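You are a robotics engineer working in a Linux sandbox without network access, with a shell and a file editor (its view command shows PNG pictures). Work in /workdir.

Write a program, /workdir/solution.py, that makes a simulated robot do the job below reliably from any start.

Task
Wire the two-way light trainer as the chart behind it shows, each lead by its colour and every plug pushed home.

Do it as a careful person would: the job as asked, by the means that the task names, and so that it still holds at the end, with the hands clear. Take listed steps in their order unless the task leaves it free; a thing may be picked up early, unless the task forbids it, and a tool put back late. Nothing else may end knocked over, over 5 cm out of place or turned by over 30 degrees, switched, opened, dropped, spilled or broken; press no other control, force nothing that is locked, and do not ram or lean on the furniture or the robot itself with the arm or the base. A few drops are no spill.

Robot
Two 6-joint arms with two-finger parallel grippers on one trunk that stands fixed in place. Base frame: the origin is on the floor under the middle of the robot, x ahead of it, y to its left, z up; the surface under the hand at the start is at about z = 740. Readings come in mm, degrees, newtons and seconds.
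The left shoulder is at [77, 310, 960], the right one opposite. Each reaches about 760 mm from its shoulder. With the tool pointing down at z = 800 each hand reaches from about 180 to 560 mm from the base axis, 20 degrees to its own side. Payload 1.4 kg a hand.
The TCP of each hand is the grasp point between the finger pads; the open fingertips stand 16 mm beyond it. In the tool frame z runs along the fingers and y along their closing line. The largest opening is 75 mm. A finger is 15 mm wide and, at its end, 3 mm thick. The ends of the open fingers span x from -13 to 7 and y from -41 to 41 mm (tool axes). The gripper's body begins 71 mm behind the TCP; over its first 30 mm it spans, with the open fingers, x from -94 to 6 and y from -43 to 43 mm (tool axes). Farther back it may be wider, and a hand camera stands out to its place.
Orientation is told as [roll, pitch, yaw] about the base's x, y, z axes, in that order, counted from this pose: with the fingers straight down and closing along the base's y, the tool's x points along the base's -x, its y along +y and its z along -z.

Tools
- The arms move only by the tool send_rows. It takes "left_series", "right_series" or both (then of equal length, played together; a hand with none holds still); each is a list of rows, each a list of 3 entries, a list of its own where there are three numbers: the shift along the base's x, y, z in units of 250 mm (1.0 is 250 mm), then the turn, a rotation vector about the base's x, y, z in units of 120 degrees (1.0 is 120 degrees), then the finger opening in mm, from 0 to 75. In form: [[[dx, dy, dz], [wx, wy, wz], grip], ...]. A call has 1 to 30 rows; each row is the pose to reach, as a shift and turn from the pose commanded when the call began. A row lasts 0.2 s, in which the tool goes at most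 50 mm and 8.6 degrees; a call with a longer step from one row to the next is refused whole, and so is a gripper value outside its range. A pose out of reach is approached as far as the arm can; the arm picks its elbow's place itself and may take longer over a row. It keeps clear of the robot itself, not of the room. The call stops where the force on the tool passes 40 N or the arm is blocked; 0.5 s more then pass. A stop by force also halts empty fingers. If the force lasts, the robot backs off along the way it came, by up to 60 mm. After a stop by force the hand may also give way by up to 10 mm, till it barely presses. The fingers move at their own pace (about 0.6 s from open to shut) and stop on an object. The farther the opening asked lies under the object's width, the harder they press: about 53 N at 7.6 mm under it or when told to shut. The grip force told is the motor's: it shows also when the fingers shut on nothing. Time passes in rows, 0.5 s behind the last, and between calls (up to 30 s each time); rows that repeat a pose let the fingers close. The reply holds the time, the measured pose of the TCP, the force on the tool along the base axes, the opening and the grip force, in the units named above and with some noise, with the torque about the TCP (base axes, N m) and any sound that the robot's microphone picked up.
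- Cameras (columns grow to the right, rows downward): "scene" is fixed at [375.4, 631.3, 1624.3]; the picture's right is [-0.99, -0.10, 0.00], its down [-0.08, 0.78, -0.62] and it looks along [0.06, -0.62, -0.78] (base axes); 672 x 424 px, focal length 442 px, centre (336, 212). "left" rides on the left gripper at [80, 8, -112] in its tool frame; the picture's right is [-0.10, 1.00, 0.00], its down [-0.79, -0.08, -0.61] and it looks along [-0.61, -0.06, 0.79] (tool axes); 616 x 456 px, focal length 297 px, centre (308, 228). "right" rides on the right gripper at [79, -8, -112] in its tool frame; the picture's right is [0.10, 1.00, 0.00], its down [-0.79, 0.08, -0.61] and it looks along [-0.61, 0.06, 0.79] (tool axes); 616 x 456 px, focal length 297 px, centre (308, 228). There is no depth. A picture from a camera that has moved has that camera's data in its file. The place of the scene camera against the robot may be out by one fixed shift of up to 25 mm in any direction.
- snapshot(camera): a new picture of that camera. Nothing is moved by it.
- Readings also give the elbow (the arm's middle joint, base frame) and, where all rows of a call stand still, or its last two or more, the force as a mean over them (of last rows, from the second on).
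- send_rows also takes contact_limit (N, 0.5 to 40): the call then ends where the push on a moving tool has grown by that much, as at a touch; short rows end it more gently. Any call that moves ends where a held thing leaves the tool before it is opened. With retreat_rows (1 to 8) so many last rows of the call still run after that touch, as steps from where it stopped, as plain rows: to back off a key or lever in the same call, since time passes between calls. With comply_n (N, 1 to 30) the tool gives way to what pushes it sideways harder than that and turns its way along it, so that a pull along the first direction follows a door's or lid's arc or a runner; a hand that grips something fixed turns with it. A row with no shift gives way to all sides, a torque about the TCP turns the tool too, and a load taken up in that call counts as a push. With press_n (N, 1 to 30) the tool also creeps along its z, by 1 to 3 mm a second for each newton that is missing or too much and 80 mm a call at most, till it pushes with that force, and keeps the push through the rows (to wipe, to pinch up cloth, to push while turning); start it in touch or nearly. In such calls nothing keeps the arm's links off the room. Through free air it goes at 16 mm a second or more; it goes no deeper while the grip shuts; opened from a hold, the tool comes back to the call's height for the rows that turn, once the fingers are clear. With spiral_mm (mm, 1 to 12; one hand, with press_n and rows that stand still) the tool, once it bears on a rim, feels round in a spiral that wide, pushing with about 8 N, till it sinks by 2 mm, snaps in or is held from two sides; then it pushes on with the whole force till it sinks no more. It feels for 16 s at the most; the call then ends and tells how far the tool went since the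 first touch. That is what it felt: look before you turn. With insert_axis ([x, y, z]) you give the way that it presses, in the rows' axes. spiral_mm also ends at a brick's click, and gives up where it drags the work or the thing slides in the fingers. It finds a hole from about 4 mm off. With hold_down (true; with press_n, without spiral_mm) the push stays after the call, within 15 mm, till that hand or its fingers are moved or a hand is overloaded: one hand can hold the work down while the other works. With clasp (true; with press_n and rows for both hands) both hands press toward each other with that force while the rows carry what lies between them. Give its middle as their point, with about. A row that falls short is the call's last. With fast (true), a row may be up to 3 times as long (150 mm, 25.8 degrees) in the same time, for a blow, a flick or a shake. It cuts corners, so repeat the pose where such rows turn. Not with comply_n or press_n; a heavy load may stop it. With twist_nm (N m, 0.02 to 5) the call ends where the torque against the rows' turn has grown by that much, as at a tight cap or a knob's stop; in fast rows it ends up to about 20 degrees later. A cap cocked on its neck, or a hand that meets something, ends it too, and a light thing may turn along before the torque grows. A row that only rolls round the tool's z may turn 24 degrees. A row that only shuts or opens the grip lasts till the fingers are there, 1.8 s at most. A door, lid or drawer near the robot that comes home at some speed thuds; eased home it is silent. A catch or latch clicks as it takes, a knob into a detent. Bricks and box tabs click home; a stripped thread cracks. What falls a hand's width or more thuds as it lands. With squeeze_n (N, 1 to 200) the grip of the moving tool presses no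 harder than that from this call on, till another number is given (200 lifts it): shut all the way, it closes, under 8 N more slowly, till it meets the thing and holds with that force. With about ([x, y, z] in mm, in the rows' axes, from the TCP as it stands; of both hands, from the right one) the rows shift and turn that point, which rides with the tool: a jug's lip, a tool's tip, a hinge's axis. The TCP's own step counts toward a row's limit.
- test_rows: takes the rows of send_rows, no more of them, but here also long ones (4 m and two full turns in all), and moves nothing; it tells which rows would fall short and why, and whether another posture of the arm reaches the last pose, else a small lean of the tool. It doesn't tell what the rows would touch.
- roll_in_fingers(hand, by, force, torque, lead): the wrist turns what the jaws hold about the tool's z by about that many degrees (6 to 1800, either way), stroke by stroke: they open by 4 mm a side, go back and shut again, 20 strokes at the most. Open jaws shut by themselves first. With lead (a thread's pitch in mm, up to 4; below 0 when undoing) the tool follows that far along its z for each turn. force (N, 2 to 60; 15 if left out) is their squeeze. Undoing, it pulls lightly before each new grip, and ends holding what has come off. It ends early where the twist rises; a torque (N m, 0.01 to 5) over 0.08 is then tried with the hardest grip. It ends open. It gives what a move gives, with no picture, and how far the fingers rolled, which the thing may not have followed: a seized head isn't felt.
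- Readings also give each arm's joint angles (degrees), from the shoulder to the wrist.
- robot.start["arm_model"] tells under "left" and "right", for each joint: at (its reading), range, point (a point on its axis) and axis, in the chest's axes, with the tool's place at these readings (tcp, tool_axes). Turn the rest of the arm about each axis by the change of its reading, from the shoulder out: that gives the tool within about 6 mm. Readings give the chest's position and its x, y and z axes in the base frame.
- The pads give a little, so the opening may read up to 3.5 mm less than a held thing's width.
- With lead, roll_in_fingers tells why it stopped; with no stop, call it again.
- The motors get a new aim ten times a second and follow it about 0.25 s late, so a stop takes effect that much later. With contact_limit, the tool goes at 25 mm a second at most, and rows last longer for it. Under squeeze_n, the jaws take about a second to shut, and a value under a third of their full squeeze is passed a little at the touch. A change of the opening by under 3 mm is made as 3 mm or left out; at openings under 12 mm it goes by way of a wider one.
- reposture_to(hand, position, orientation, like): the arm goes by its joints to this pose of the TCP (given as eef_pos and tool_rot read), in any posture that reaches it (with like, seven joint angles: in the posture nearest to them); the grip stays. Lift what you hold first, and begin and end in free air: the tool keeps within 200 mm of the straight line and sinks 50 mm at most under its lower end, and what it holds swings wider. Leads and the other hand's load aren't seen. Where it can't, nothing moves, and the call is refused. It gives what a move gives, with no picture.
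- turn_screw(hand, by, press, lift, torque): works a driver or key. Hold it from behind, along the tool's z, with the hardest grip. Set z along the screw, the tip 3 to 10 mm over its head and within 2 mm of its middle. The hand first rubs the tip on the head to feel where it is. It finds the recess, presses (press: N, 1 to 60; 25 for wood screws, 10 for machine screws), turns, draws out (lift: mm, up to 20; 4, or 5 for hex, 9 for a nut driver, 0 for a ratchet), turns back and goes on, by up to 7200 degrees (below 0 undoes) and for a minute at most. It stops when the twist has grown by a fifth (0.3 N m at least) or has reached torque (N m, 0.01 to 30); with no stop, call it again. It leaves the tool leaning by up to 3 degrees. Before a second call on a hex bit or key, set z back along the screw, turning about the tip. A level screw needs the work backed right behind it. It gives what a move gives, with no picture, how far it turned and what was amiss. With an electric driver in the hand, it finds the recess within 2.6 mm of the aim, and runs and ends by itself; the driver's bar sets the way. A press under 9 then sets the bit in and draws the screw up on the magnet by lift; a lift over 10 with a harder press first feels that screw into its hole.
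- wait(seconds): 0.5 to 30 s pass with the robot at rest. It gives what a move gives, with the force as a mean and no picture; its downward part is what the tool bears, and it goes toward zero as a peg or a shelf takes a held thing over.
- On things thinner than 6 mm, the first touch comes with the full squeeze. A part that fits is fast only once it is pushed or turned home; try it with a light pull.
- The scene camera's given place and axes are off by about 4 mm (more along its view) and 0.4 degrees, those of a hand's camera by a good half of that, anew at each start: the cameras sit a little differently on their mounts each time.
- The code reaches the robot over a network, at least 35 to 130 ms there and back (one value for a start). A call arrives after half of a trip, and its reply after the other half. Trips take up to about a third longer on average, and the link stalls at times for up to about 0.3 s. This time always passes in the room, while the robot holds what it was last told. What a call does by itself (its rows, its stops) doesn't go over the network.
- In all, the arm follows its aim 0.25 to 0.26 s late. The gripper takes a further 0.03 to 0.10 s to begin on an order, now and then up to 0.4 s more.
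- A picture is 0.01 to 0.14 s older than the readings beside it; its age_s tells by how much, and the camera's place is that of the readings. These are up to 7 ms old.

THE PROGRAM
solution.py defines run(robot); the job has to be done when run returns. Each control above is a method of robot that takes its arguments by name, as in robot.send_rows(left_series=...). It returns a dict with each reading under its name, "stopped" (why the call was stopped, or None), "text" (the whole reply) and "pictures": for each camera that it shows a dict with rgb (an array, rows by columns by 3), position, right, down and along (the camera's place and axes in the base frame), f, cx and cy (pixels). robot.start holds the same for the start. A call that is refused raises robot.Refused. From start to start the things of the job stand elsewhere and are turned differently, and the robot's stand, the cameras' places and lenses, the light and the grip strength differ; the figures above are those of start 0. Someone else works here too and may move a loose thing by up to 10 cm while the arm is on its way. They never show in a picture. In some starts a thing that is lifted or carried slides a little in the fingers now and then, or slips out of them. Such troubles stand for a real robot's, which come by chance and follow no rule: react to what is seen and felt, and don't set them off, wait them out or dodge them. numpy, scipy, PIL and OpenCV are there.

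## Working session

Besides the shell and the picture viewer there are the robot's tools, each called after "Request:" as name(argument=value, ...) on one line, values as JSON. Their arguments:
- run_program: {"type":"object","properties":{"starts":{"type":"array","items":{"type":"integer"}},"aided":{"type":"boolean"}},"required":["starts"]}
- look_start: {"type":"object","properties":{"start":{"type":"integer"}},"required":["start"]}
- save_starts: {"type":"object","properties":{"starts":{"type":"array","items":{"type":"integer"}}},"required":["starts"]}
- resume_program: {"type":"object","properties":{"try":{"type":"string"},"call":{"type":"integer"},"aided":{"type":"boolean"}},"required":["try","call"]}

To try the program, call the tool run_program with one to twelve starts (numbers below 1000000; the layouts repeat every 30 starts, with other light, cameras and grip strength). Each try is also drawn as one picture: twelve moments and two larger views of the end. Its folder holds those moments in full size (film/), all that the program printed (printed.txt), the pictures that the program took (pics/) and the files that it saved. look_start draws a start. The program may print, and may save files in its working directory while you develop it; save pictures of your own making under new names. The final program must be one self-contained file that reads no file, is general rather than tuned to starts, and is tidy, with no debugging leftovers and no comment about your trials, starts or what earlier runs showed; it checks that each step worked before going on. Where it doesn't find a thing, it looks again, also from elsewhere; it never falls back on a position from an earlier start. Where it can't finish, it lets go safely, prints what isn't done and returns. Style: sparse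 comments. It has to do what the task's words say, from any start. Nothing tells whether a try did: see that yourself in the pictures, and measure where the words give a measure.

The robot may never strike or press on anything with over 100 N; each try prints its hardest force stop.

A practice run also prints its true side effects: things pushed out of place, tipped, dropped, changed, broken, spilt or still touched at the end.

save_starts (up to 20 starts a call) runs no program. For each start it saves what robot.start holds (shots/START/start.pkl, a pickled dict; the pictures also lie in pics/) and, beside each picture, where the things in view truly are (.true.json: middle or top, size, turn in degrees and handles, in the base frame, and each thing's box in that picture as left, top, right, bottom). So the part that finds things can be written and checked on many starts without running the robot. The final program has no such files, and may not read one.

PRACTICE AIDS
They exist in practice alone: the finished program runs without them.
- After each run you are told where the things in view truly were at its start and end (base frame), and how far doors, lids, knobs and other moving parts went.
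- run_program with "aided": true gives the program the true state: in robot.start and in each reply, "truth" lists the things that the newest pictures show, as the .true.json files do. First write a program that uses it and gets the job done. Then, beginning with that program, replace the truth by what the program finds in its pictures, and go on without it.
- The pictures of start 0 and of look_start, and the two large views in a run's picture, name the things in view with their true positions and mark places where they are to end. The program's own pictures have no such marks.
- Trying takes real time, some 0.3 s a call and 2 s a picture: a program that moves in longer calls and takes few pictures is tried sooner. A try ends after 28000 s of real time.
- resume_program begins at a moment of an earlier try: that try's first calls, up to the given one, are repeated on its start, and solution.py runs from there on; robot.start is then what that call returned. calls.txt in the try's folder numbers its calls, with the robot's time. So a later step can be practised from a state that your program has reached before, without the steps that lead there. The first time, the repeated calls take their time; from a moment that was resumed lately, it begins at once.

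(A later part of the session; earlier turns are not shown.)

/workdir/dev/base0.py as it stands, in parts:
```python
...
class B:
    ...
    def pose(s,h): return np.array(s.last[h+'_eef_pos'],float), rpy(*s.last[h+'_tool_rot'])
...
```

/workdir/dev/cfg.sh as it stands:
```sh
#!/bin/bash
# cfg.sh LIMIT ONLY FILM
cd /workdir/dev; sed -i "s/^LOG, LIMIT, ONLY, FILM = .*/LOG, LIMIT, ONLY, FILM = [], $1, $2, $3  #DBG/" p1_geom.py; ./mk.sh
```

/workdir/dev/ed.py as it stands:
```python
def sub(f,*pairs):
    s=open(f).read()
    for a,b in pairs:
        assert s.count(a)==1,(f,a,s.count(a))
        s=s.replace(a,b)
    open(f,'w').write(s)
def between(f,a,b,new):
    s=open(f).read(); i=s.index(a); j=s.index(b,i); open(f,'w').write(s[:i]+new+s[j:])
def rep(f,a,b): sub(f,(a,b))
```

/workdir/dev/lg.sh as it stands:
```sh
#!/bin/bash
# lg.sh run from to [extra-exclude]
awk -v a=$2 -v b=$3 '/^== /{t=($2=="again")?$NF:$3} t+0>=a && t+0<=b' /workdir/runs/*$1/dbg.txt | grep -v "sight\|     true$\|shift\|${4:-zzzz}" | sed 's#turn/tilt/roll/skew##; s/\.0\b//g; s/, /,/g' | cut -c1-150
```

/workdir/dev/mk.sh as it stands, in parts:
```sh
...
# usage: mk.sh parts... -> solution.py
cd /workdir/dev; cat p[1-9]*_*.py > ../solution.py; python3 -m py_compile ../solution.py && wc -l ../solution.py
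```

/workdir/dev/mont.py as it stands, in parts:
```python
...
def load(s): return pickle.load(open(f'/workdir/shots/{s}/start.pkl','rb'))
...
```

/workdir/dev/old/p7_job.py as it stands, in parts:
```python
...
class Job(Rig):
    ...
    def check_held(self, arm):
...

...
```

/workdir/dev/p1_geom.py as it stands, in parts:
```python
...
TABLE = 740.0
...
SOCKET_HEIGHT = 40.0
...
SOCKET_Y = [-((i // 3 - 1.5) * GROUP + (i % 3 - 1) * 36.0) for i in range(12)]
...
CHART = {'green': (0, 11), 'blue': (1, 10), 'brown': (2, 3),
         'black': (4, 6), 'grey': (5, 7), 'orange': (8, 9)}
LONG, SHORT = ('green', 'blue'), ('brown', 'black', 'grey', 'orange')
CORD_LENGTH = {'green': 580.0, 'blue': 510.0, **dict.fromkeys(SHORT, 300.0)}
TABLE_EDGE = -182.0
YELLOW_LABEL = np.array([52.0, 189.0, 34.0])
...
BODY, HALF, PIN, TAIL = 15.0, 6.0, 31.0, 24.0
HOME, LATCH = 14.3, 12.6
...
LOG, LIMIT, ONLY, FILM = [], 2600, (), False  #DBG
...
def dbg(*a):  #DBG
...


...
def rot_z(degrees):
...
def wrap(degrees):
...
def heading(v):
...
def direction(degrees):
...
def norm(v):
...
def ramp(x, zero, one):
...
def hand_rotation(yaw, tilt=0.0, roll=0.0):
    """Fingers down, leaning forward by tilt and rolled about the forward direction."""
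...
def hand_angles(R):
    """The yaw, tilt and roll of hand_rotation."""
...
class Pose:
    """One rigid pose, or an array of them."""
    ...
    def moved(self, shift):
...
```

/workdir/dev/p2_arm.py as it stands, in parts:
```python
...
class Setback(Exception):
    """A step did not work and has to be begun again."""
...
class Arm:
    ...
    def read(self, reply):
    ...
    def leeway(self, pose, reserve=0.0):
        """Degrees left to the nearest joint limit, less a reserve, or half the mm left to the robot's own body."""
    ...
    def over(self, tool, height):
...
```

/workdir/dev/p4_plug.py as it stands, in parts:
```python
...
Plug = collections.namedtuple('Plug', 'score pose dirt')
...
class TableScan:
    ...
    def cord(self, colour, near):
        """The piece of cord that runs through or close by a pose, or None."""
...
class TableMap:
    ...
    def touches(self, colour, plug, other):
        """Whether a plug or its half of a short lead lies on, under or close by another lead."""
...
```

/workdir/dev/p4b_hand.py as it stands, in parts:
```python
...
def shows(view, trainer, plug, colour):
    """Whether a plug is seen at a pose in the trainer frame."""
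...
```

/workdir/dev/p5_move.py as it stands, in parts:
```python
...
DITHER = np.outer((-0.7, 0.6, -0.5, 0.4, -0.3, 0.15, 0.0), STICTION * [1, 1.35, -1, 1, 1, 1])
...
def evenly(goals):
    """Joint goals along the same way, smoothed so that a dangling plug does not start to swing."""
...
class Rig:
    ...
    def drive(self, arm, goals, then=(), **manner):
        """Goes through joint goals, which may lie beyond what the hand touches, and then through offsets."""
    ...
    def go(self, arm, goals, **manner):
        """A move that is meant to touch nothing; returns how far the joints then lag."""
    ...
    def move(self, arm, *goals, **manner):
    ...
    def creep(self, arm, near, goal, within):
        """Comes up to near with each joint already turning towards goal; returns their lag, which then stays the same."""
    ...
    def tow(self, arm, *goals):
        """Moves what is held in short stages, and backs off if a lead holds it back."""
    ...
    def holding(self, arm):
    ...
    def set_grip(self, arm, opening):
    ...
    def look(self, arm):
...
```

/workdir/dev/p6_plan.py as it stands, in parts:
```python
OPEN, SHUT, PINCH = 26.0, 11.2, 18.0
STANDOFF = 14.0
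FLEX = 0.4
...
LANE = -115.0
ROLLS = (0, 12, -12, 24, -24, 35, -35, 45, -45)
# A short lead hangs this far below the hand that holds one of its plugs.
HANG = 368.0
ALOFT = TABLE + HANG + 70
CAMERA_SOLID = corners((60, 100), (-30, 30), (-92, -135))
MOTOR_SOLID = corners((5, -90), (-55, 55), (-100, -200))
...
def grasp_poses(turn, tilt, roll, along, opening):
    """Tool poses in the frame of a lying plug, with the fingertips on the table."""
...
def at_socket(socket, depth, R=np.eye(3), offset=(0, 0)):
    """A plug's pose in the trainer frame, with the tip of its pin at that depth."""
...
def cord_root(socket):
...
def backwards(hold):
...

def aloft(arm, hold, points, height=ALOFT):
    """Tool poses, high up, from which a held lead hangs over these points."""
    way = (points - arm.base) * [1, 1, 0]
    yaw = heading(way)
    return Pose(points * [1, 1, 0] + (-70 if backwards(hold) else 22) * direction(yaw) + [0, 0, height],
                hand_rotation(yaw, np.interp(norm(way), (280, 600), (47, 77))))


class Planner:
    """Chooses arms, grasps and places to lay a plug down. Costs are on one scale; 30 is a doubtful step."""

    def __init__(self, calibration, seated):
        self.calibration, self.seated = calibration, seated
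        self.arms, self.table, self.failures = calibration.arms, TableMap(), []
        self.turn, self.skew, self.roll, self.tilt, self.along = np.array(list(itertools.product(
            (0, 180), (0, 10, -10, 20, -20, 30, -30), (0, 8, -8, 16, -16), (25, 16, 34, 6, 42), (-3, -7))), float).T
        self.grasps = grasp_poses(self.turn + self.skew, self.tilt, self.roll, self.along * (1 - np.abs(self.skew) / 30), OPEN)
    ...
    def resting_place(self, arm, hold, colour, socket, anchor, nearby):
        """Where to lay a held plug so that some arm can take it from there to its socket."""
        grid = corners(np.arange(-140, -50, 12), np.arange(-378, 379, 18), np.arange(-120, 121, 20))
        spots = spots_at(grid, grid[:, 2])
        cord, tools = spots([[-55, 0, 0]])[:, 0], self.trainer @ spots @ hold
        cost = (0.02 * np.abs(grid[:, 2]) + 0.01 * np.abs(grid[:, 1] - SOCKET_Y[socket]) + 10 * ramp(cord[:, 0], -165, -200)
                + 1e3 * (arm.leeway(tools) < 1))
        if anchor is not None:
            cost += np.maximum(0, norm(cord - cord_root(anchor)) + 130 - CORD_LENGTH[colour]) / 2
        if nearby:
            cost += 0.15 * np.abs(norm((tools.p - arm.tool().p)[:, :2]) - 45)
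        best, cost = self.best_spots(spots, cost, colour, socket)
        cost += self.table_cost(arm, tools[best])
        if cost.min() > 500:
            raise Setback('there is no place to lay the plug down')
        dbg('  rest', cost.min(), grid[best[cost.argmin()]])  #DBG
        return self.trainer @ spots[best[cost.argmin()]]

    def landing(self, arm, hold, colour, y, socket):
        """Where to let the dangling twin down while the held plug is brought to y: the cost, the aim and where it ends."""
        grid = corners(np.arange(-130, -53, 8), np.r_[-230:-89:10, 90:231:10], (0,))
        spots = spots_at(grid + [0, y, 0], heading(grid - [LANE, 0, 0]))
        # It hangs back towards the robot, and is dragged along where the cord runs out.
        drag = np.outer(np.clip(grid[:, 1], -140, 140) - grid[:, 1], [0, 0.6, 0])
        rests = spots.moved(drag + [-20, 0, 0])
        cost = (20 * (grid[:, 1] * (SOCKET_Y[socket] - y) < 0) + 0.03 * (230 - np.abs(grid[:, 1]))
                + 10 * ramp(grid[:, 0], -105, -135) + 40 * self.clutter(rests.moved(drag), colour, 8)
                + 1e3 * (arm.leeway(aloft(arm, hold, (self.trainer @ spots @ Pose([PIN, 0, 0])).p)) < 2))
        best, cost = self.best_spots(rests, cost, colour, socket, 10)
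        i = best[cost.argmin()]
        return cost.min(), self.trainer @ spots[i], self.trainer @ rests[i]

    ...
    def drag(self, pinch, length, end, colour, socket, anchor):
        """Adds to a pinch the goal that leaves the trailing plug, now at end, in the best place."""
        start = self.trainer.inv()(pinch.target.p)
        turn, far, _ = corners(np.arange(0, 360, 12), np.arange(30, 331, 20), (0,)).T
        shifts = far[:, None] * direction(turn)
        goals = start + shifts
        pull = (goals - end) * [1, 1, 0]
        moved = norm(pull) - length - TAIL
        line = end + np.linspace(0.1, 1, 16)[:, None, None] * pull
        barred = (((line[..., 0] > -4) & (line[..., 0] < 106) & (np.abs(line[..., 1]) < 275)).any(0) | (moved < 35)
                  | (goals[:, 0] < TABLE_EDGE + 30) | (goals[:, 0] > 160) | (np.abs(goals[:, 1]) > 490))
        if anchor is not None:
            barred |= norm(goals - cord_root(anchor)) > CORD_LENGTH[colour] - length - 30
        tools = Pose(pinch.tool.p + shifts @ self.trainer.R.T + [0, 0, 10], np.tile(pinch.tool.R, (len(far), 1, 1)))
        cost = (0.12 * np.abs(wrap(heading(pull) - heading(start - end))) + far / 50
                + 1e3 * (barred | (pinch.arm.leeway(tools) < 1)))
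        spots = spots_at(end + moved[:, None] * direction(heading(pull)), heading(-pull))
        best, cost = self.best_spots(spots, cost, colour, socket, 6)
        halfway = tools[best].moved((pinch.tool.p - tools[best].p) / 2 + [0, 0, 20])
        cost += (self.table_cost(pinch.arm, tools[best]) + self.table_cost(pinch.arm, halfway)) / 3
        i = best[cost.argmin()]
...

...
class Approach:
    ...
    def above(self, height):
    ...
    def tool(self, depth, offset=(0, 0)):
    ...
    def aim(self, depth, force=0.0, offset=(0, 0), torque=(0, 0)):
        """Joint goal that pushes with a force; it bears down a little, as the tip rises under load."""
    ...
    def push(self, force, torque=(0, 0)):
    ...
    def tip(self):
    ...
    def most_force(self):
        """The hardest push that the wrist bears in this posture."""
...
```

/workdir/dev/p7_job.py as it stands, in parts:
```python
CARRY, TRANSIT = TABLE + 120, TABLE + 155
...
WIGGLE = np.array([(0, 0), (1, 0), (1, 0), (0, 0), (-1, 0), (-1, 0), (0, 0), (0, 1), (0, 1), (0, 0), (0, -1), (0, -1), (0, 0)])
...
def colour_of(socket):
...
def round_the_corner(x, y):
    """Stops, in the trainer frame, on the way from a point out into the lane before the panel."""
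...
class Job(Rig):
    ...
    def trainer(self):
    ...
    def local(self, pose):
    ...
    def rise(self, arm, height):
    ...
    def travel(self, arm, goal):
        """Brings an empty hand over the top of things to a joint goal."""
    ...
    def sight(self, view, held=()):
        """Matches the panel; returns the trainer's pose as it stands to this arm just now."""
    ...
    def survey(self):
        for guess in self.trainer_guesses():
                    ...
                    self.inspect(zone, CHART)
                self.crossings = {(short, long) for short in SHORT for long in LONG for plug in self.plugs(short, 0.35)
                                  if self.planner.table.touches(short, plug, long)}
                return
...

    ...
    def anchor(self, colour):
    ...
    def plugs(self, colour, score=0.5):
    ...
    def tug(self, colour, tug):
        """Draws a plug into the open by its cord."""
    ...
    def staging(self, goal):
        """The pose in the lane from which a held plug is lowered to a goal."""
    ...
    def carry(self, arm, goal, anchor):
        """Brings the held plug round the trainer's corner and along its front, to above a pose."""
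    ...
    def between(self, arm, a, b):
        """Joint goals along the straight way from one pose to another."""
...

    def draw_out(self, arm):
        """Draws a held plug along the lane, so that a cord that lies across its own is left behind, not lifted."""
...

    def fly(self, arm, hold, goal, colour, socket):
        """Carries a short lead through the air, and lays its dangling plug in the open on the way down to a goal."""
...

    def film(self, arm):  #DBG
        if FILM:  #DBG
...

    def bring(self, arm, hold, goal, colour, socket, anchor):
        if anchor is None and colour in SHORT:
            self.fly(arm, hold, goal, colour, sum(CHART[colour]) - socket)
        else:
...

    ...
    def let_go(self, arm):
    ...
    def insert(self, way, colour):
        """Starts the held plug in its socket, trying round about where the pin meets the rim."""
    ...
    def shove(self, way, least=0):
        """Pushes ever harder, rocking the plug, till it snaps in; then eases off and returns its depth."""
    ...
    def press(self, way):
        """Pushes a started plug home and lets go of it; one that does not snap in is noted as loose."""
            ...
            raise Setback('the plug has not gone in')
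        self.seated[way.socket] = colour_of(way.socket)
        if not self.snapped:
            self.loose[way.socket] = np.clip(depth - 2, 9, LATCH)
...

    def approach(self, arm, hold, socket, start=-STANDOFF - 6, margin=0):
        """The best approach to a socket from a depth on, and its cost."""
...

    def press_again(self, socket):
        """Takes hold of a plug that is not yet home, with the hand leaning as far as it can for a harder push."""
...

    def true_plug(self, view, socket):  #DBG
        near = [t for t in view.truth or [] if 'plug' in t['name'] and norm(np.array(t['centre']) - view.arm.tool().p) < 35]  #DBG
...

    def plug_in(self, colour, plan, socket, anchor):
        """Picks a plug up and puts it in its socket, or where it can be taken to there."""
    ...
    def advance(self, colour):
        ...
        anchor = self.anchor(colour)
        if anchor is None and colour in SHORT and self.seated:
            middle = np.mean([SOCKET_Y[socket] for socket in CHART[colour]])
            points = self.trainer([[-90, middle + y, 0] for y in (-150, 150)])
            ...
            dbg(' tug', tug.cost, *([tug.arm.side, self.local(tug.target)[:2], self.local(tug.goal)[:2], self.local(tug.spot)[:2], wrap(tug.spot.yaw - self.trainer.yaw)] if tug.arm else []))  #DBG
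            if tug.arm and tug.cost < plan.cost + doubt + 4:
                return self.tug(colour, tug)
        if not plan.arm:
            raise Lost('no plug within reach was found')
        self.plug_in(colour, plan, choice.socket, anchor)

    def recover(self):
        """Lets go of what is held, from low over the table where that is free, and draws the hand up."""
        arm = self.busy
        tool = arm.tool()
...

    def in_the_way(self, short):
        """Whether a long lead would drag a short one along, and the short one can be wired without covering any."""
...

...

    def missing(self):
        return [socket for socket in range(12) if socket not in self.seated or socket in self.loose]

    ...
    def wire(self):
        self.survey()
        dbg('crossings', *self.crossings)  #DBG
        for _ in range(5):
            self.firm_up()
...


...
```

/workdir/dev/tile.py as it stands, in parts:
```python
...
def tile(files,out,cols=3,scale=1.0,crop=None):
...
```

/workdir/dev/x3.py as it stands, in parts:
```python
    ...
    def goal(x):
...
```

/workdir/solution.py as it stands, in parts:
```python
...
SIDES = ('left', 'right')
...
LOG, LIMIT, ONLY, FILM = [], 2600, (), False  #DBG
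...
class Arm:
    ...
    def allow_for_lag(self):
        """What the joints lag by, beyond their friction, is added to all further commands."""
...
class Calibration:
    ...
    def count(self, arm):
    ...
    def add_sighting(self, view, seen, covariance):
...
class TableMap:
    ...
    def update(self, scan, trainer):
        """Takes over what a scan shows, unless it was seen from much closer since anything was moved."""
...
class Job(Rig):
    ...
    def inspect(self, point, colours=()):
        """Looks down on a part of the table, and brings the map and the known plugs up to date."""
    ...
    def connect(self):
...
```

```bash
cd /workdir/dev && grep -h -A32 "^def yellow_labels" p[1-9]*.py; ls ../shots | tr '\n' ' '
```

```text
def yellow_labels(rgb, camera):
    """Trainer poses suggested by its yellow supply label."""
    mask = colour_map(colour_features(rgb), 'yellow') > 0.5
    mask = cv2.morphologyEx(mask.astype(np.uint8), cv2.MORPH_CLOSE, np.ones((3, 3), np.uint8))
    found = []
    for contour in cv2.findContours(mask, cv2.RETR_EXTERNAL, cv2.CHAIN_APPROX_NONE)[0]:
        if len(contour) > 30:
            outline = camera.on_level(contour[:, 0], TABLE + SOCKET_HEIGHT + YELLOW_LABEL[2])[:, :2].astype(np.float32)
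            centre, size, angle = cv2.minAreaRect(outline)
            if 50 < min(size) and max(size) < 110 and cv2.contourArea(outline) > 0.7 * size[0] * size[1]:
                yaw = (angle + 45) % 90 - 45
                place = np.r_[centre, TABLE + SOCKET_HEIGHT] - rot_z(yaw) @ (YELLOW_LABEL * [1, 1, 0])
                found.append((abs(min(size) - 72) + abs(max(size) - 80), Pose(place, rot_z(yaw))))
    return found


def lying(x, y, yaw, table=TABLE):
    return Pose(np.stack([x, y, 0 * x + table + HALF], -1), rot_z(yaw))


class Patch:
    """An enlarged cut-out of some maps, on which solids can be drawn to a fraction of a pixel."""

    def __init__(self, camera, maps, centre, radius):
        depth = max((centre - camera.pose.p) @ camera.pose.R[:, 2], 40.0)
        zoom = 2.5 * depth / camera.f
        size = int(2.5 * 2 * radius)
        self.camera = Camera(camera.pose, camera.f * zoom,
                             (camera.centre - camera.project(centre)) * zoom + size / 2)
        warp = np.c_[np.eye(2) * zoom, self.camera.centre - camera.centre * zoom]
        self.maps = [cv2.warpAffine(m, warp, (size, size)) for m in maps]

    def draw(self, solids, pose):
0 1 10 11 12 13 14 15 16 17 18 19 2 20 21 22 23 24 25 26 27 28 29 3 30 31 32 33 34 35 36 37 38 39 4 5 6 7 8 9 
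```

View /workdir/dev/t.png

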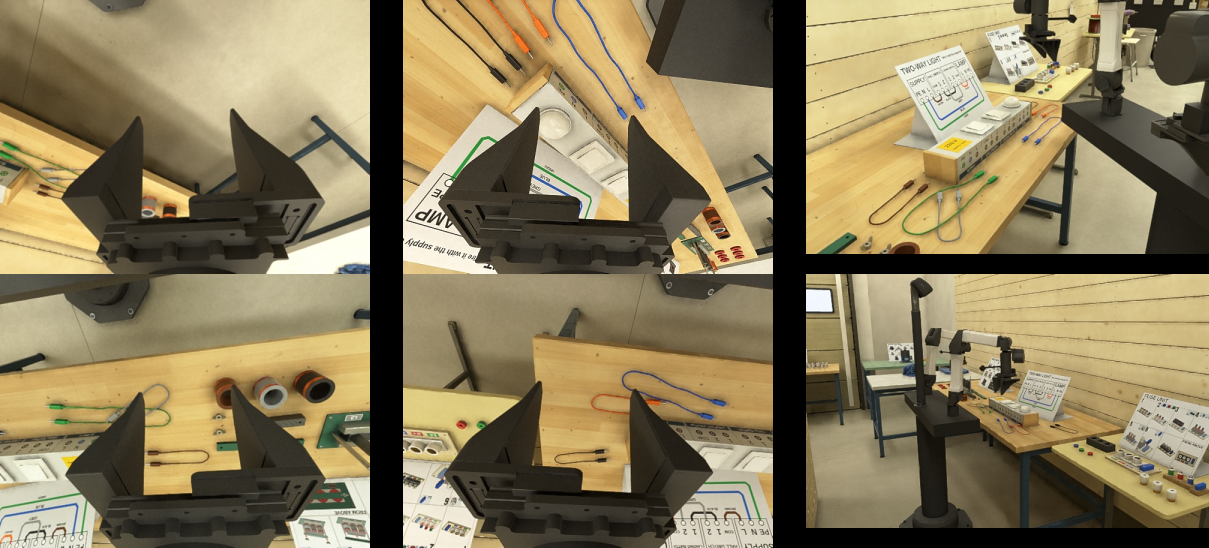

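```bash
cd /workdir/dev && python3 - <<'EOF'
from ed import rep, between
import glob
f=[p for p in glob.glob('p[1-9]*_*.py') if 'def yellow_labels' in open(p).read()][0]
rep(f,'''                yaw = (angle + 45) % 90 - 45
                place = np.r_[centre, TABLE + SOCKET_HEIGHT] - rot_z(yaw) @ (YELLOW_LABEL * [1, 1, 0])
                found.append((abs(min(size) - 72) + abs(max(size) - 80), Pose(place, rot_z(yaw))))
''','''                poses = Pose(np.r_[centre, TABLE + SOCKET_HEIGHT], rot_z(angle + np.arange(4) * 90)) @ Pose(-YELLOW_LABEL * [1, 1, 0])
                facing = np.abs(wrap(poses.yaw - heading(poses.p))).argmin()
                found.append((abs(min(size) - 72) + abs(max(size) - 80), poses[facing]))
''')
rep('p6_plan.py','''# A short lead hangs this far below the hand that holds one of its plugs.
HANG = 368.0
ALOFT = TABLE + HANG + 70
''','')
between('p6_plan.py','def aloft(','class Planner:','''def aloft(arm, hold, colour, points, clear=70):
    """Tool poses, high up, from which a held lead hangs with its lower pin that far over these points."""
    way, extra = (points - arm.base) * [1, 1, 0], CORD_LENGTH[colour] - 300
    yaw, tilt = heading(way), np.interp(norm(way), (280, 600), (47, 77)) + 0.21 * extra
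    return Pose(points * [1, 1, 0] + (-70 if backwards(hold) else 22) * direction(yaw) + [0, 0, TABLE + 368 + extra + clear],
                hand_rotation(yaw, tilt))


''')
rep('p6_plan.py','''        drag = np.outer(np.clip(grid[:, 1], -140, 140) - grid[:, 1], [0, 0.6, 0])
''','''        drag = np.outer(np.clip(grid[:, 1], -140, 140) - grid[:, 1], [0, 0.6 * (colour in SHORT), 0])
''')
rep('p6_plan.py','aloft(arm, hold, (self.trainer','aloft(arm, hold, colour, (self.trainer')
between('p7_job.py','    def draw_out(self, arm):','    def film(self, arm):','''    def fly(self, arm, hold, goal, colour, socket, start=None):
        """Carries a lead through the air, and lays its dangling plug in the open on the way down to a goal."""
        cost, spot, rest = self.planner.landing(arm, hold, colour, self.local(goal)[1], sum(CHART[colour]) - socket)
        dbg('  landing', cost, self.local(rest)[:2], wrap(spot.yaw - self.trainer.yaw))  #DBG
        if cost > 500:
            return self.carry(arm, goal, None)
        here, pin, onward = self.local(arm.tool()), spot([PIN, 0, 0]), -spot.R[:, 0]
        x, y, _ = next((plug([PIN, 0, 0]) for plug in self.plugs(colour, 0.3) if norm(plug.p - here) < 130), here)
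        ups = self.between(arm, arm.tool(), aloft(arm, hold, colour, self.trainer([start or max(x, LANE + 15), y, 0])))
        for q in ups if FILM else ():  #DBG
            self.tow(arm, q); self.film(arm); ups = []  #DBG
        self.tow(arm, *ups)
        across = [aloft(arm, hold, colour, point) for point in
                  [self.trainer([*stop, 0]) for stop in round_the_corner(x, y)[-1:]] + [pin - 25 * onward]]
        down = [aloft(arm, hold, colour, pin + ahead * onward, -ahead) for ahead in (-25, 25, 80)]
        for poses in (across, down):
            self.move(arm, *evenly([arm.cmd] + [arm.over(pose, pose.p[2]) for pose in poses]))
            self.check_held(arm)
            self.film(arm)  #DBG
        self.known[colour] = [Plug(0.7, rest, 0)]
        # A long cord is paid out along the lane, past the goal and back.
        last, spare = self.staging(goal), (CORD_LENGTH[colour] - 300) / 2
        beyond = last.moved(spare * self.trainer.R @ [0.2, np.sign(onward @ self.trainer.R[:, 1]), 0.7])
        self.tow(arm, *self.between(arm, down[-1], beyond), *[arm.over(last, CARRY)] * (spare > 0))
        self.film(arm)  #DBG

''')
rep('p7_job.py','self.fly(arm, hold, goal, colour, sum(CHART[colour]) - socket)','self.fly(arm, hold, goal, colour, socket)')
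between('p7_job.py','    def press_again(self, socket):','    def true_plug(','''    def take_hold(self, socket, depth, lean):
        """Grips a plug that is in its socket, with the hand leaning as nearly as it can by that much."""
        tilts, alongs = np.transpose([(46, -2), (38, -3), (30, -5), (26, -7), (22, -9), (16, -11)])
        holds = grasp_poses(0, tilts, 0, alongs, SHUT).moved([0, 0, -1.5])
        options = [(cost + abs(tilt - lean), way) for arm in self.planner.arms for i, tilt in enumerate(tilts)
                   for way, cost in [self.approach(arm, holds[i], socket, 4 if lean > 30 else -STANDOFF, -2)] if way]
        if not options:
            raise Setback('no arm reaches the socket')
        _, way = sorted(options, key=lambda option: option[0])[self.pushes[socket] % min(3, len(options))]
        arm = way.arm
        self.pushes[socket] += 1
        dbg('== again', socket, arm.side, _, hand_angles(way.hold.R)[1], way.roll, depth, way.most_force(), self.reply['clock'])  #DBG
        arm.grip, arm.load = OPEN, 9.5
        self.travel(arm, way.aim(depth, offset=way.above(30)))
        view = self.look(arm)
        way.frame = self.sight(view) or self.trainer
        goals = [way.aim(depth, offset=way.above(height)) for height in (22, 16, 10, 5, 0)]
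        self.go(arm, goals[1:] + self.creep(arm, goals[0], goals[-1], 2.5))
        self.set_grip(arm, 0)
        self.look(arm)  #DBG
        if not self.holding(arm):
            if self.pushes[socket] > 5 or not shows(view, way.frame, at_socket(socket, depth), colour_of(socket)):
                del self.seated[socket]
                self.loose.pop(socket, None)
            raise Setback('the plug was not gripped')
        self.loose.pop(socket, None)
        return way

    def press_again(self, socket):
        """Pushes a loose plug on, with the hand leaning far for a harder push."""
        depth = self.loose[socket]
        way, self.snapped = self.take_hold(socket, depth, 46), False
        self.shove(way, min(depth + 1, HOME))
        self.let_go(way.arm)

    def pull(self, way):
        """Pulls ever harder, rocking the plug, till it comes out."""
        arm = way.arm
        for force in np.linspace(5, way.most_force(), 8):
            stopped = self.drive(arm, [way.push(-force, twist) for twist in 0.3 * WIGGLE], step=25)
            dbg('   pull', force, way.tip(), 'F', arm.force @ way.frame.R, self.reply.get('heard'))  #DBG
            self.check_held(arm)
            if way.tip()[0] < -FLEX * force - 4:
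                del self.seated[way.socket]
                return self.move(arm, *self.rise(arm, CARRY))
            if stopped:
                break
        self.drive(arm, [way.aim(HOME)], DITHER, step=25)
        raise Setback('the plug does not come out')

    def lay_afresh(self, colour, socket):
        """Fetches a lost plug: pulls its twin out again, lifts the lead by that and lets it down in the open."""
        self.pushes[socket] = 0
        way = self.take_hold(socket, HOME, 26)
        self.pull(way)
        self.planner.failures.clear()
        try:
            self.fly(way.arm, way.hold, way.tool(-STANDOFF), colour, socket, TABLE_EDGE - 5)
        except Setback:
            self.check_held(way.arm)
            self.carry(way.arm, way.tool(-STANDOFF), None)
        self.insert(way, colour)
        self.press(way)

''')
rep('p7_job.py','''        self.seated[way.socket] = colour_of(way.socket)
''','''        self.seated[way.socket], self.pushes[way.socket] = colour_of(way.socket), 0
''')
rep('p7_job.py','''            if tug.arm and tug.cost < plan.cost + doubt + 4:
                return self.tug(colour, tug)
        if not plan.arm:
''','''            if tug.arm and tug.cost < min(plan.cost + doubt + 4, 500 if anchor is None else 85):
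                return self.tug(colour, tug)
        if not plan.arm and anchor is not None:
            return self.lay_afresh(colour, anchor)
        if not plan.arm:
''')
rep('p7_job.py','''        if anchor is None and colour in SHORT and self.seated:
''','''        if anchor is not None and len(self.planner.failures) > 5:
            return self.lay_afresh(colour, anchor)
        if anchor is None and colour in SHORT and self.seated:
''')
EOF
grep -h "^ tug" ../runs/02[89]*/dbg.txt ../runs/03*/dbg.txt | awk '{printf "%d ", $2}' | tr ' ' '\n' | sort -n | uniq -c | awk '{printf "%s:%s ", $2,$1}'; ./cfg.sh 900 "('blue',)" True; awk '$0 ~ /51[5-8]\./' ../runs/032_start89/calls.txt | head -5; awk '$0 ~ /21[3-6]\./' ../runs/032_start36/calls.txt | head -5; grep -n "resume" *.py *.sh | head -5
```

```text
5:1 7:1 10:1 11:1 13:1 17:1 18:2 19:1 20:1 21:1 22:2 25:1 26:2 27:2 29:1 30:1 33:1 34:4 35:1 38:1 40:1 41:2 42:3 43:3 44:1 45:1 47:3 48:2 49:1 54:1 55:1 56:1 59:1 61:1 62:1 64:1 65:2 66:2 71:1 76:2 79:1 83:1 86:1 91:1 95:1 96:1 97:1 98:2 107:1 114:1 120:1 121:1 123:1 126:1 136:1 147:1 160:6 161:3 171:1 180:1 199:1 500:78 1956 ../solution.py
324 515.5 s send_rows
325 517.0 s send_rows
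143 214.5 s send_rows
144 216.9 s send_rows
145 216.9 s snapshot
833 1213.1 s send_rows
834 1213.1 s snapshot
x2.py:4:    job = resumed(robot, 0, '007_start0', [464.7, -77.2, 780.0, -0.9])
x3.py:4:    job = resumed(robot, 0, '007_start0', [464.7, -77.2, 780.0, -0.9])
x4.py:4:    job = resumed(robot, 0, '007_start0', [464.7, -77.2, 780.0, -0.9])
x5.py:4:    job = resumed(robot, 0, '007_start0', [464.7, -77.2, 780.0, -0.9])
x6.py:4:    job = resumed(robot, 0, '007_start0', [464.7, -77.2, 780.0, -0.9])
```

```bash
cd /workdir/dev && cat xhead.py; cat x7.py | head -20
```

```text
class Job(Rig):
    def __init__(self, robot):
        super().__init__(robot)
        self.panel, self.calibration = Panel(), Calibration(self.arms)

    @property
    def trainer(self):
        return self.calibration.trainer

    def sight(self, view, hidden=()):
        guess = view.camera.seen_from(self.trainer)
        guesses = [guess]
        if sum(s[0] is view.arm for s in self.calibration.sightings) < 2:
            guesses = [guess.at(Pose(guess.pose.p + [dx, 0, 0], rot([0, pitch, yaw]) @ guess.pose.R))
                       for dx in (-25, 0, 25) for pitch in (-2, 2) for yaw in (-5, 0, 5)]
        camera, matched, share, covariance = self.panel.locate(view, guesses, (70, 40) if len(guesses) > 1 else (16, 16), hidden)
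        dbg('sight', view.n, view.arm.side, matched, int(100 * share), camera.pose(Calibration.AHEAD) - guess.pose(Calibration.AHEAD), rotvec(camera.pose.R @ guess.pose.R.T))
        if matched < 50 or share < 0.7:
            return None
        self.calibration.add(view, camera, covariance)
        return camera

    def reach(self, arm, pose, settle=1.0, **kw):
        q = arm.solve(pose)
        self.move(arm, q, settle=settle, **kw)
        t = arm.tool()
        dbg('reach', arm.side, settle, 't', self.reply['clock'], 'dq', np.round(arm.q - q, 2).tolist(), 'dp', t.p - pose.p, 'dR', rotvec(t.R @ pose.R.T), 'F', arm.force, 'o', arm.opening)
        return q


def truth_of(view, colour):
    return [(np.array(t['centre']) - 8 * rot_z(t['yaw'] + 90)[:, 0], wrap(t['yaw'] + 90)) for t in view.truth['things'] if t['name'] == colour + ' plug'] if isinstance(view.truth, dict) else \
           [(np.array(t['centre']) - 8 * rot_z(t['yaw'] + 90)[:, 0], wrap(t['yaw'] + 90)) for t in view.truth if t['name'] == colour + ' plug']



def resumed(robot, start, rundir, place):
    now = robot.start
    robot.start = pickle.load(open(f'/workdir/shots/{start}/start.pkl', 'rb'))
    job = Job(robot)
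    for tag, e, k in pickle.load(open(f'/workdir/runs/{rundir}/log.pkl', 'rb')):
        if tag == 'snap':
            a = job.arms[SIDES.index(e['side'])]
            a.errors, a.mount_shift = e['errors'], e['shift']
    job.calibration.place = np.array(place)
    job.reply = robot.wait(seconds=0.5)
    for a in job.arms:
        a.read(job.reply); a.cmd = a.q.copy(); a.aim = a.fk(a.q); a.grip = 0 if a.opening < 14 else a.opening
    return job


def plugs_true(view, colour):
    return [(t['centre'], t['yaw'], t['tilt']) for t in view.truth if t['name'] == colour + ' plug']


def run(robot):
    try:
        experiment(robot)
    finally:
        pickle.dump(LOG, open('log.pkl', 'wb'))


def experiment(robot):
    job = resumed(robot, 0, '007_start0', [464.7, -77.2, 780.0, -0.9])
    arm = job.arms[0]
    arm.cmd = arm.q + [0, .55, -.38, .25, -.17, 0]; arm.aim = arm.fk(arm.cmd)
    S = np.abs(STICTION)
    K = np.array([80, 80, 80, 12, 11, 11.0])
    def where():
        t = job.trainer.inv() @ arm.tool()
        return t.p - [-40.5, 28.6, 11.3]
    def goal(p):
        return arm.solve(job.trainer @ Pose(np.array(p) + [-40.5, 28.6, 11.3], hand_rotation(0, 25)), arm.q)
    def nudge(p, F=0):
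        q = goal(p); d = q - arm.q
        T, J = arm.fk(q, True); f = job.trainer.R[:, 0] * F
        job.move(arm, q + 0.8 * S * np.clip(d / 0.15, -1, 1) + np.degrees(J.T @ np.r_[f * 1e-3 * 180 / np.pi, np.cross([0, 0, -0.011], f)] / K))
        LOG.append(('nudge', dict(q=q, d=d, got=arm.q.copy(), cmd=arm.cmd.copy(), F=F, p=p), {}))
        return where()
    for dy, dz in ((2, 0), (3, 0), (4.5, 0), (-3, 0), (-4.5, 0), (0, 2), (0, 3), (0, 4.5), (0, -3), (0, -4.5), (7, 0)):
```

```bash
cd /workdir/dev && cat > x_res.py <<'EOF'


def run(robot):
    now = robot.start
    log, start = pickle.load(open('/workdir/runs/@RUN@/log.pkl', 'rb'))
    robot.start = start
    job = Job(robot)
    snaps = [e for tag, e in log if tag == 'snap' and e['clock'] <= now['clock']]
    job.seated.update(next((e['seated'] for tag, e in log if tag == 'snap' and e['clock'] > now['clock']), snaps[-1]['seated']))
    job.calibration.place = snaps[-1]['place']
    for e in snaps:
        a = job.arms[SIDES.index(e['side'])]
        a.errors, a.mount_shift = e['errors'], e['shift']
    class V: pass
    for e in snaps:
        if 'sight' in e and e['sight'][2] >= 30 and e['sight'][3] >= 0.65:
            v = V(); v.arm, v.q = job.arms[SIDES.index(e['side'])], e['q']
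            job.calibration.add_sighting(v, Pose(*e['sight'][:2]), np.diag([0.05] * 3 + [1e-6] * 3))
    job.planner.arms = [a for a in job.arms if job.calibration.count(a)]
    job.reply = robot.wait(seconds=0.5)
    for a in job.arms:
        moves = [e for tag, e in log if tag == 'move' and e['side'] == a.side and e['clock'] <= now['clock'] + 0.05]
        a.read(job.reply)
        if moves: a.cmd = moves[-1]['cmd']; a.allow_for_lag()
        a.grip = round(a.opening)
    job.busy = job.arms[SIDES.index([e for tag, e in log if tag == 'move' and e['clock'] <= now['clock'] + 0.05][-1]['side'])]
    try:
        job.colour = ONLY[0]
        @DO@
        job.inspect(job.trainer([-85, -110, 0])); job.inspect(job.trainer([-85, 110, 0]))
    except Exception:
        print(traceback.format_exc()[-900:])
    pickle.dump((LOG, start), open('log.pkl', 'wb'))
EOF
cat > res.sh <<'EOF'
#!/bin/bash
# res.sh run LIMIT ONLY FILM [code]
cd /workdir/dev; ./cfg.sh $2 "$3" $4 >/dev/null
python3 - "$1" "${5:-job.urgency = lambda c: c not in ONLY; job.connect()}" <<'PY'
import sys
open('../solution.py','a').write(open('x_res.py').read().replace('@RUN@',sys.argv[1]).replace('@DO@',sys.argv[2]))
PY
python3 -m py_compile ../solution.py && echo ok
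EOF
chmod +x res.sh; ./res.sh 032_start89 1000 "('blue',)" True
```

```text
ok
```

Request:
resume_program(try="032_start89", call=325, aided=true)

```text
start 89: the program ran to its end; ended at 736 s after 146 calls; force stops 0; side effects: none; picture: runs/033_start89/film.png
truly, at the start (base frame, mm): brown patch lead middle [542.0, 493.0, 743.0]; brown plug middle [502.0, 396.0, 746.0], turned 170.0 degrees; black patch lead middle [526.0, -435.0, 743.0]; black plug middle [525.0, -329.0, 746.0], turned -13.0 degrees; black plug middle [570.0, -339.0, 746.0], turned -13.0 degrees; grey patch lead middle [334.0, 388.0, 744.0]; grey plug middle [363.0, 281.0, 746.0], turned -178.0 degrees; grey plug middle [294.0, 290.0, 746.0], turned 175.0 degrees; orange patch lead middle [393.0, -324.0, 744.0]; orange plug middle [370.0, -226.0, 746.0], turned -4.0 degrees; orange plug middle [416.0, -218.0, 746.0], turned -2.0 degrees; blue patch lead middle [404.0, -313.0, 742.0]; blue plug middle [382.0, -159.0, 746.0], turned 1.0 degrees; blue plug middle [432.0, -161.0, 746.0], turned -1.0 degrees; green patch lead middle [310.0, 264.0, 742.0]; green plug middle [363.0, 108.0, 746.0], turned -173.0 degrees
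truly, at the end (base frame, mm): brown patch lead middle [542.0, 493.0, 743.0]; brown plug middle [548.0, 388.0, 746.0], turned 170.0 degrees; brown plug middle [502.0, 396.0, 746.0], turned 170.0 degrees; black patch lead middle [526.0, -435.0, 743.0]; black plug middle [525.0, -329.0, 746.0], turned -13.0 degrees; black plug middle [570.0, -339.0, 746.0], turned -13.0 degrees; grey patch lead middle [369.0, 9.0, 765.0]; grey plug middle [463.0, -33.0, 780.0], turned 108.0 degrees; grey plug middle [463.0, 57.0, 780.0], turned -90.0 degrees; orange patch lead middle [366.0, -103.0, 767.0]; orange plug middle [463.0, -123.0, 780.0], turned 141.0 degrees; orange plug middle [463.0, -69.0, 780.0], turned -90.0 degrees; blue patch lead middle [357.0, 25.0, 770.0]; blue plug middle [463.0, 219.0, 780.0], turned 90.0 degrees; blue plug middle [463.0, -159.0, 780.0], turned -90.0 degrees; green patch lead middle [281.0, 262.0, 720.0]
```

```bash
cd /workdir/dev && ./lg.sh 033_start89 0 1000 "sight\|crept\|push\|eased\|snap\|blue true" | cut -c1-170; python3 -c "
from lib import *
fs=sorted(glob.glob('../runs/033_start89/pics/*scene.png')); print(len(fs))
tile([cv2.imread(f) for f in fs[-6:]],'t.png',3,0.62)"
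```

```text
== blue 518.5 [0,5,7,8,9,10]
 tug 147.4 right [-154.8,-186.7] [-109,-166.3] [-501.4,-298.6] -161.4
== again 10 right 0 26 0 14.3 25.4 533.9
   pull 5 [12.1,1.4,-1.5] F [4.2,-0.2,0.2] None
   pull 7.9 [10.5,1.1,-2.2] F [7.3,-1,1.5] None
   pull 10.9 [9.5,0.9,-2.5] F [9.3,0.4,-0.4] None
   pull 13.8 [8.3,0.9,-2.7] F [12,-1.5,0.4] None
   pull 16.7 [6,0.5,-3.1] F [14.4,-0.7,0.1] None
  !! 565.7 None pop
   pull 19.6 [-119.5,-20.9,-40.7] F [1.5,-0.3,1.2] pop
  landing 25.4 [-78,-78.9] 62.6
   film [-159.4,-205.6,249.8] ('blu',[-192,-211,-271],178) ('blu',[-138,-206,243],9)
   film [-163.7,-202.9,431.7] ('blu',[-188,-202,-96],-174) ('blu',[-143,-198,433],17)
   film [-165.6,-197.4,603.6] ('blu',[-162,-188,71],-165) ('blu',[-153,-191,621],26)
   film [-13.2,-18.2,607.7] ('blu',[-1,-14,75],-153) ('blu',[-2,-15,627],36)
   film [-58.4,-108,459.3] ('blu',[-16,-31,-26],-146) ('blu',[-47,-103,477],42)
   film [-93.2,-187.9,89.3] ('blu',[-15,-27,-26],-121) ('blu',[-70,-196,82],-2)
   hold [1.6,1.2,-3.3] 109
  seen [-13.2,2.6,9.8] [([-34.6,-6.1,8.8],-2,95)]
   met (0,0.8) [5.7,-0.6,-0.1] F [-5,0.2,2.9]
   tried [14,-0.9,0.6] F [-12,-0.4,3.4]
== blue 628.4 [0,5,7,8,9,10]
  scan 14 blue 0.76/0.05@[-19,-31,89] true [-12,-20,-119]
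 tug 46.1 right [-94.4,-225.1] [-118.5,-453.8] [-69.3,-245.5] 76.7
  touch [0.2,-0.3,-1.4] gap -2.2 F [0,0.3,7.6]
  grip 1.6
== blue 671.2 [0,5,7,8,9,10]
  scan 18 blue 0.70/0.00@[-88,-181,85] true [-82,-171,-97]
 plan blue 1 right 15.4 7.4 0 [-88.2,-180.9] 84.8  0 34 0 0 True
  scan 19 blue 0.60/0.41@[-87,-182,87] 0.36/0.37@[-87,-197,-85] true [-82,-171,-97]
  touch [0.2,-0.7,-2.2] gap -2.2 F [-0.9,-2.6,7.9]
  grip 11
  lifted 20 11 stray [0,0]
   hold [-0.5,0,-0.4] 111
   hold [-0.1,0.3,-0] 102
  seen [-17.3,0.4,5.2] [([-28.1,-7.8,4.2],178,91)]
   met (0,0.8) [7.6,-1,-1.2] F [-3.5,-1.9,0.5]
   tried [18.4,-3.6,-1.4] F [-9.3,1,1.2]
6
```

View /workdir/dev/t.png

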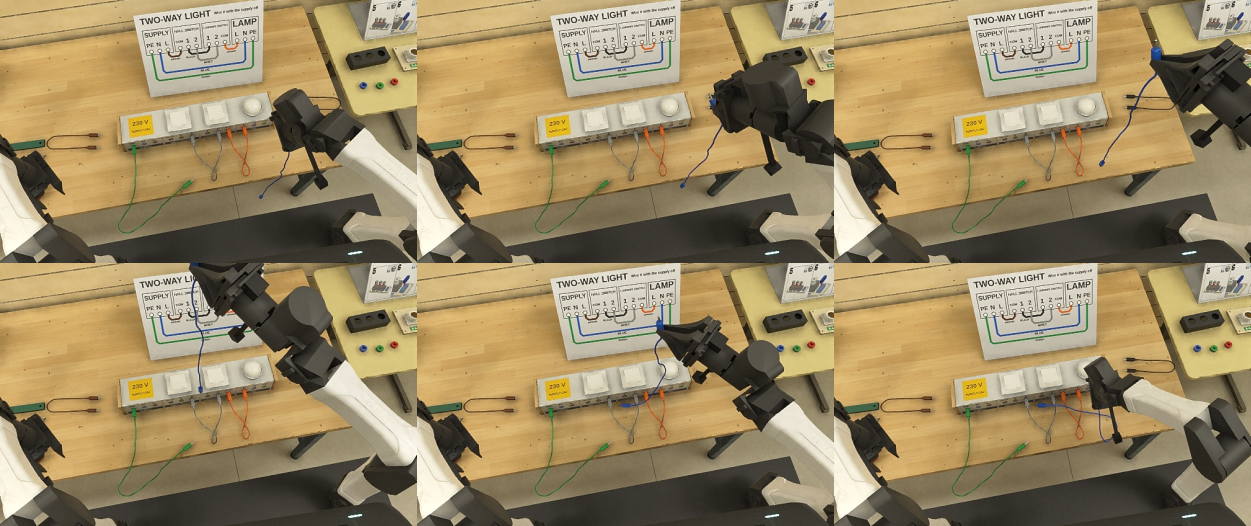

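```bash
cd /workdir/dev && sed -n '/^class TableMap/,$p' p4_plug.py
```

```text
class TableMap:
    """The table round the trainer as last seen from above: bare wood and each lead's colour."""
    POINTS = corners(np.arange(-200, 261, 2), np.arange(-560, 561, 2), (2 - SOCKET_HEIGHT,)).reshape(231, 561, 3)
    TURNS = np.array([0, 8, -8, 20, -20])

    def __init__(self):
        self.layers = {name: np.zeros(self.POINTS.shape[:2], np.float32) for name in ('wood', *CHART)}
        self.age()

    def age(self):
        self.range = np.full(self.POINTS.shape[:2], np.inf)

    def update(self, scan, trainer):
        """Takes over what a scan shows, unless it was seen from much closer since anything was moved."""
        points = trainer(self.POINTS)
        distance = norm(points - scan.camera.pose.p)
        seen = scan.sees(points) & (self.POINTS[..., 0] > TABLE_EDGE) & (distance < self.range + 40)
        self.range[seen] = np.minimum(self.range, distance)[seen]
        for name, image in {'wood': scan.wood, **scan.other}.items():
            self.layers[name][seen] = scan.camera.sample([blur(image, 0.6)], points)[0][seen]

    def at(self, name, points):
        cells = np.float32((points[..., :2] - self.POINTS[0, 0, :2]) / 2)
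        return cv2.remap(self.layers[name], cells[..., 1], cells[..., 0], cv2.INTER_LINEAR)

    def touches(self, colour, plug, other):
        """Whether a plug or its half of a short lead lies on, under or close by another lead."""
        path = np.vstack([plug([[PIN, 0, 0], [0, 0, 0]])[:, :2], self.trace(colour, plug([-TAIL, 0, 0]), plug.yaw + 180, 170)])
        return (self.at(other, path[:, None] + 14 * direction(np.arange(0, 360, 10))[:, :2]) > 0.7).sum() > 4

    def lumps(self, colour):
        """The middles of patches that may be one or two plugs of a colour."""
        mask = cv2.morphologyEx(np.uint8(self.layers[colour] > 0.5), cv2.MORPH_OPEN, np.ones((4, 4), np.uint8))
        _, _, stats, middles = cv2.connectedComponentsWithStats(mask)
        points = [self.POINTS[int(row), int(col)] for (col, row), area in zip(middles, stats[:, 4]) if 30 < area < 330]
        return [point for point in points if abs(point[1]) < 500]

    def trace(self, colour, start, yaws, length):
        """Follows a cord from a point in steps of 5 mm, as far as it shows."""
        yaws = np.atleast_1d(yaws)
        paths, scores = np.tile(start[:2], (len(yaws), 1, 1)), np.zeros(len(yaws))
        best, best_path = 0, paths[0]
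        for _ in range(int(length / 5)):
            yaws = yaws[:, None] + self.TURNS
            ends = paths[:, -1:] + 5 * direction(yaws)[..., :2]
            fresh = (norm(ends[:, :, None] - paths[:, None, :-3]) > 5).all(-1)
            own = self.at(colour, ends) * fresh - 0.5 * sum(self.at(other, ends) for other in strangers(colour))
            scores = (scores[:, None] + 2.5 * own - self.at('wood', ends) - 0.15
                      - np.abs(self.TURNS) / 50).ravel()
            order, ends, yaws = np.argsort(-scores), ends.reshape(-1, 2), yaws.ravel()
            keep = order[np.sort(np.unique(np.c_[ends // 2, yaws // 12][order], axis=0, return_index=True)[1])[:200]]
            paths = np.concatenate([paths[keep // len(self.TURNS)], ends[keep, None]], 1)
            yaws, scores = yaws[keep], scores[keep]
            if scores[0] > best:
                best, best_path = scores[0], paths[0]
            elif scores[0] < best - 16:
                break
        return best_path
```

```bash
cd /workdir/dev && python3 - <<'EOF'
from ed import rep, between
between('p6_plan.py','def aloft(','class Planner:','''def aloft(arm, hold, colour, points, clear=70):
    """Tool poses, high up, from which a held lead hangs with its lower pin that far over these points."""
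    way, extra = (points - arm.base) * [1, 1, 0], CORD_LENGTH[colour] - 300
    yaw, tilt = heading(way), np.interp(norm(way), (280, 600), (47, 77)) + 0.21 * extra
    ahead = -70 if backwards(hold) else -30 if colour in LONG else 22
    return Pose(points * [1, 1, 0] + ahead * direction(yaw) + [0, 0, TABLE + 368 + 0.93 * extra + clear], hand_rotation(yaw, tilt))


''')
rep('p7_job.py','''[way.push(-force, twist) for twist in 0.3 * WIGGLE]''','''[way.aim(HOME - FLEX * force, -force, (0, force / 2), twist) for twist in 0.3 * WIGGLE]''')
rep('p7_job.py','np.linspace(5, way.most_force(), 8)','np.linspace(8, way.most_force(), 7)')
rep('p6_plan.py','''0.01 * np.abs(grid[:, 1] - SOCKET_Y[socket]) + 10 * ramp(cord[:, 0], -165, -200)
                + 1e3 * (arm.leeway(tools) < 1))
        if anchor is not None:
''','''0.01 * np.abs(grid[:, 1] - SOCKET_Y[socket]) + 10 * ramp(cord[:, 0], -165, -200)
                + 1e3 * (arm.leeway(tools) < 1))
        if anchor is None:
            cost += 8 * ramp(cord[:, 0], -135, -185)
        else:
''')
rep('p6_plan.py','''        if anchor is not None:
            barred |= norm(goals - cord_root(anchor)) > CORD_LENGTH[colour] - length - 30
''','''        swerve = np.abs(wrap(heading(pull) - heading(start - end)))
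        barred |= swerve > 100 if anchor is None else norm(goals - cord_root(anchor)) > CORD_LENGTH[colour] - length - 30
''')
rep('p6_plan.py','''        cost = (0.12 * np.abs(wrap(heading(pull) - heading(start - end))) + far / 50
''','''        cost = (0.12 * swerve + far / 50 + (30 if anchor is None else 6) * ramp(goals[:, 0], -105, -150)
''')
between('p7_job.py','    def in_the_way(self, short):','    def missing(self):','''    def note_crossings(self):
        self.crossings |= {(short, long) for short in SHORT for long in LONG for plug in self.plugs(short, 0.35)
                           if self.planner.table.touches(short, plug, long)}
        dbg('crossings', *self.crossings)  #DBG

    def urgency(self, colour):
        """Long leads come early, as others would cover their plugs, but not so that they drag a loose lead along."""
        begun = self.anchor(colour) is not None
        crossed = any(colour in pair and not any(map(self.wired, pair)) for pair in self.crossings)
        if colour in SHORT:
            return 0 if begun else 3 if crossed else 5, abs(sum(SOCKET_Y[socket] for socket in CHART[colour]))
        x, y, _ = np.transpose([plug.p for plug in self.plugs(colour)] or [(0, 600, 0)])
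        return 1 if not begun and (crossed or x.max() < -32) else 4 if crossed else 2, np.abs(y).min()

''')
between('p7_job.py','                self.crossings = {(short, long)','                return\n','''                self.note_crossings()
''')
rep('p7_job.py','''        dbg('crossings', *self.crossings)  #DBG
        for _ in range(5):''','''        for _ in range(5):''')
rep('p7_job.py','''        self.plug_in(colour, plan, choice.socket, anchor)
''','''        self.plug_in(colour, plan, choice.socket, anchor)
        if colour in LONG and anchor is None:
            self.inspect(self.trainer([-85, np.sign(self.local(plan.target)[1] - plan.target.R[:, 0] @ self.trainer.R[:, 1] * 200) * 330, 0]), SHORT)
            self.note_crossings()
''')
rep('p7_job.py','''            self.inspect(self.trainer([-85, np.sign(self.local(plan.target)[1] - plan.target.R[:, 0] @ self.trainer.R[:, 1] * 200) * 330, 0]), SHORT)
''','''            self.inspect(self.trainer([-85, 330 * np.sign(SOCKET_Y[choice.socket]), 0]), SHORT)
''')
EOF
./res.sh 032_start36 800 "('green',)" True
```

```text
ok
```

Request:
resume_program(try="032_start36", call=143, aided=true)

```text
start 36: the program ran to its end; ended at 376 s after 113 calls; force stops 0; side effects: none; picture: runs/034_start36/film.png
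truly, at the start (base frame, mm): brown patch lead middle [586.0, 376.0, 743.0]; brown plug middle [602.0, 272.0, 746.0], turned 176.0 degrees; brown plug middle [556.0, 275.0, 746.0], turned 176.0 degrees; black patch lead middle [674.0, -492.0, 743.0]; black plug middle [621.0, -400.0, 746.0], turned 17.0 degrees; black plug middle [665.0, -387.0, 746.0], turned 17.0 degrees; grey patch lead middle [397.0, 302.0, 744.0]; grey plug middle [428.0, 203.0, 746.0], turned -149.0 degrees; orange patch lead middle [435.0, -395.0, 743.0]; orange plug middle [413.0, -292.0, 746.0], turned 0.0 degrees; blue patch lead middle [383.0, -283.0, 742.0]; blue plug middle [396.0, -131.0, 746.0], turned -10.0 degrees; blue plug middle [442.0, -139.0, 746.0], turned -10.0 degrees; green patch lead middle [428.0, 226.0, 742.0]; green plug middle [423.0, 55.0, 746.0], turned 170.0 degrees; green plug middle [378.0, 65.0, 746.0], turned 169.0 degrees
truly, at the end (base frame, mm): brown patch lead middle [586.0, 376.0, 743.0]; brown plug middle [602.0, 272.0, 746.0], turned 176.0 degrees; brown plug middle [556.0, 275.0, 746.0], turned 176.0 degrees; black patch lead middle [674.0, -492.0, 743.0]; black plug middle [621.0, -400.0, 746.0], turned 17.0 degrees; black plug middle [665.0, -387.0, 746.0], turned 17.0 degrees; grey patch lead middle [374.0, 116.0, 743.0]; grey plug middle [445.0, 195.0, 746.0], turned -51.0 degrees; grey plug middle [449.0, 181.0, 746.0], turned -38.0 degrees; orange patch lead middle [435.0, -395.0, 743.0]; blue patch lead middle [377.0, -293.0, 748.0]; blue plug middle [396.0, -131.0, 746.0], turned -9.0 degrees; blue plug middle [463.0, -259.0, 780.0], turned -90.0 degrees; green patch lead middle [357.0, -74.0, 756.0]; green plug middle [463.0, -295.0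, 780.0], turned -90.0 degrees; green plug middle [463.0, 155.0, 780.0], turned 90.0 degrees
```

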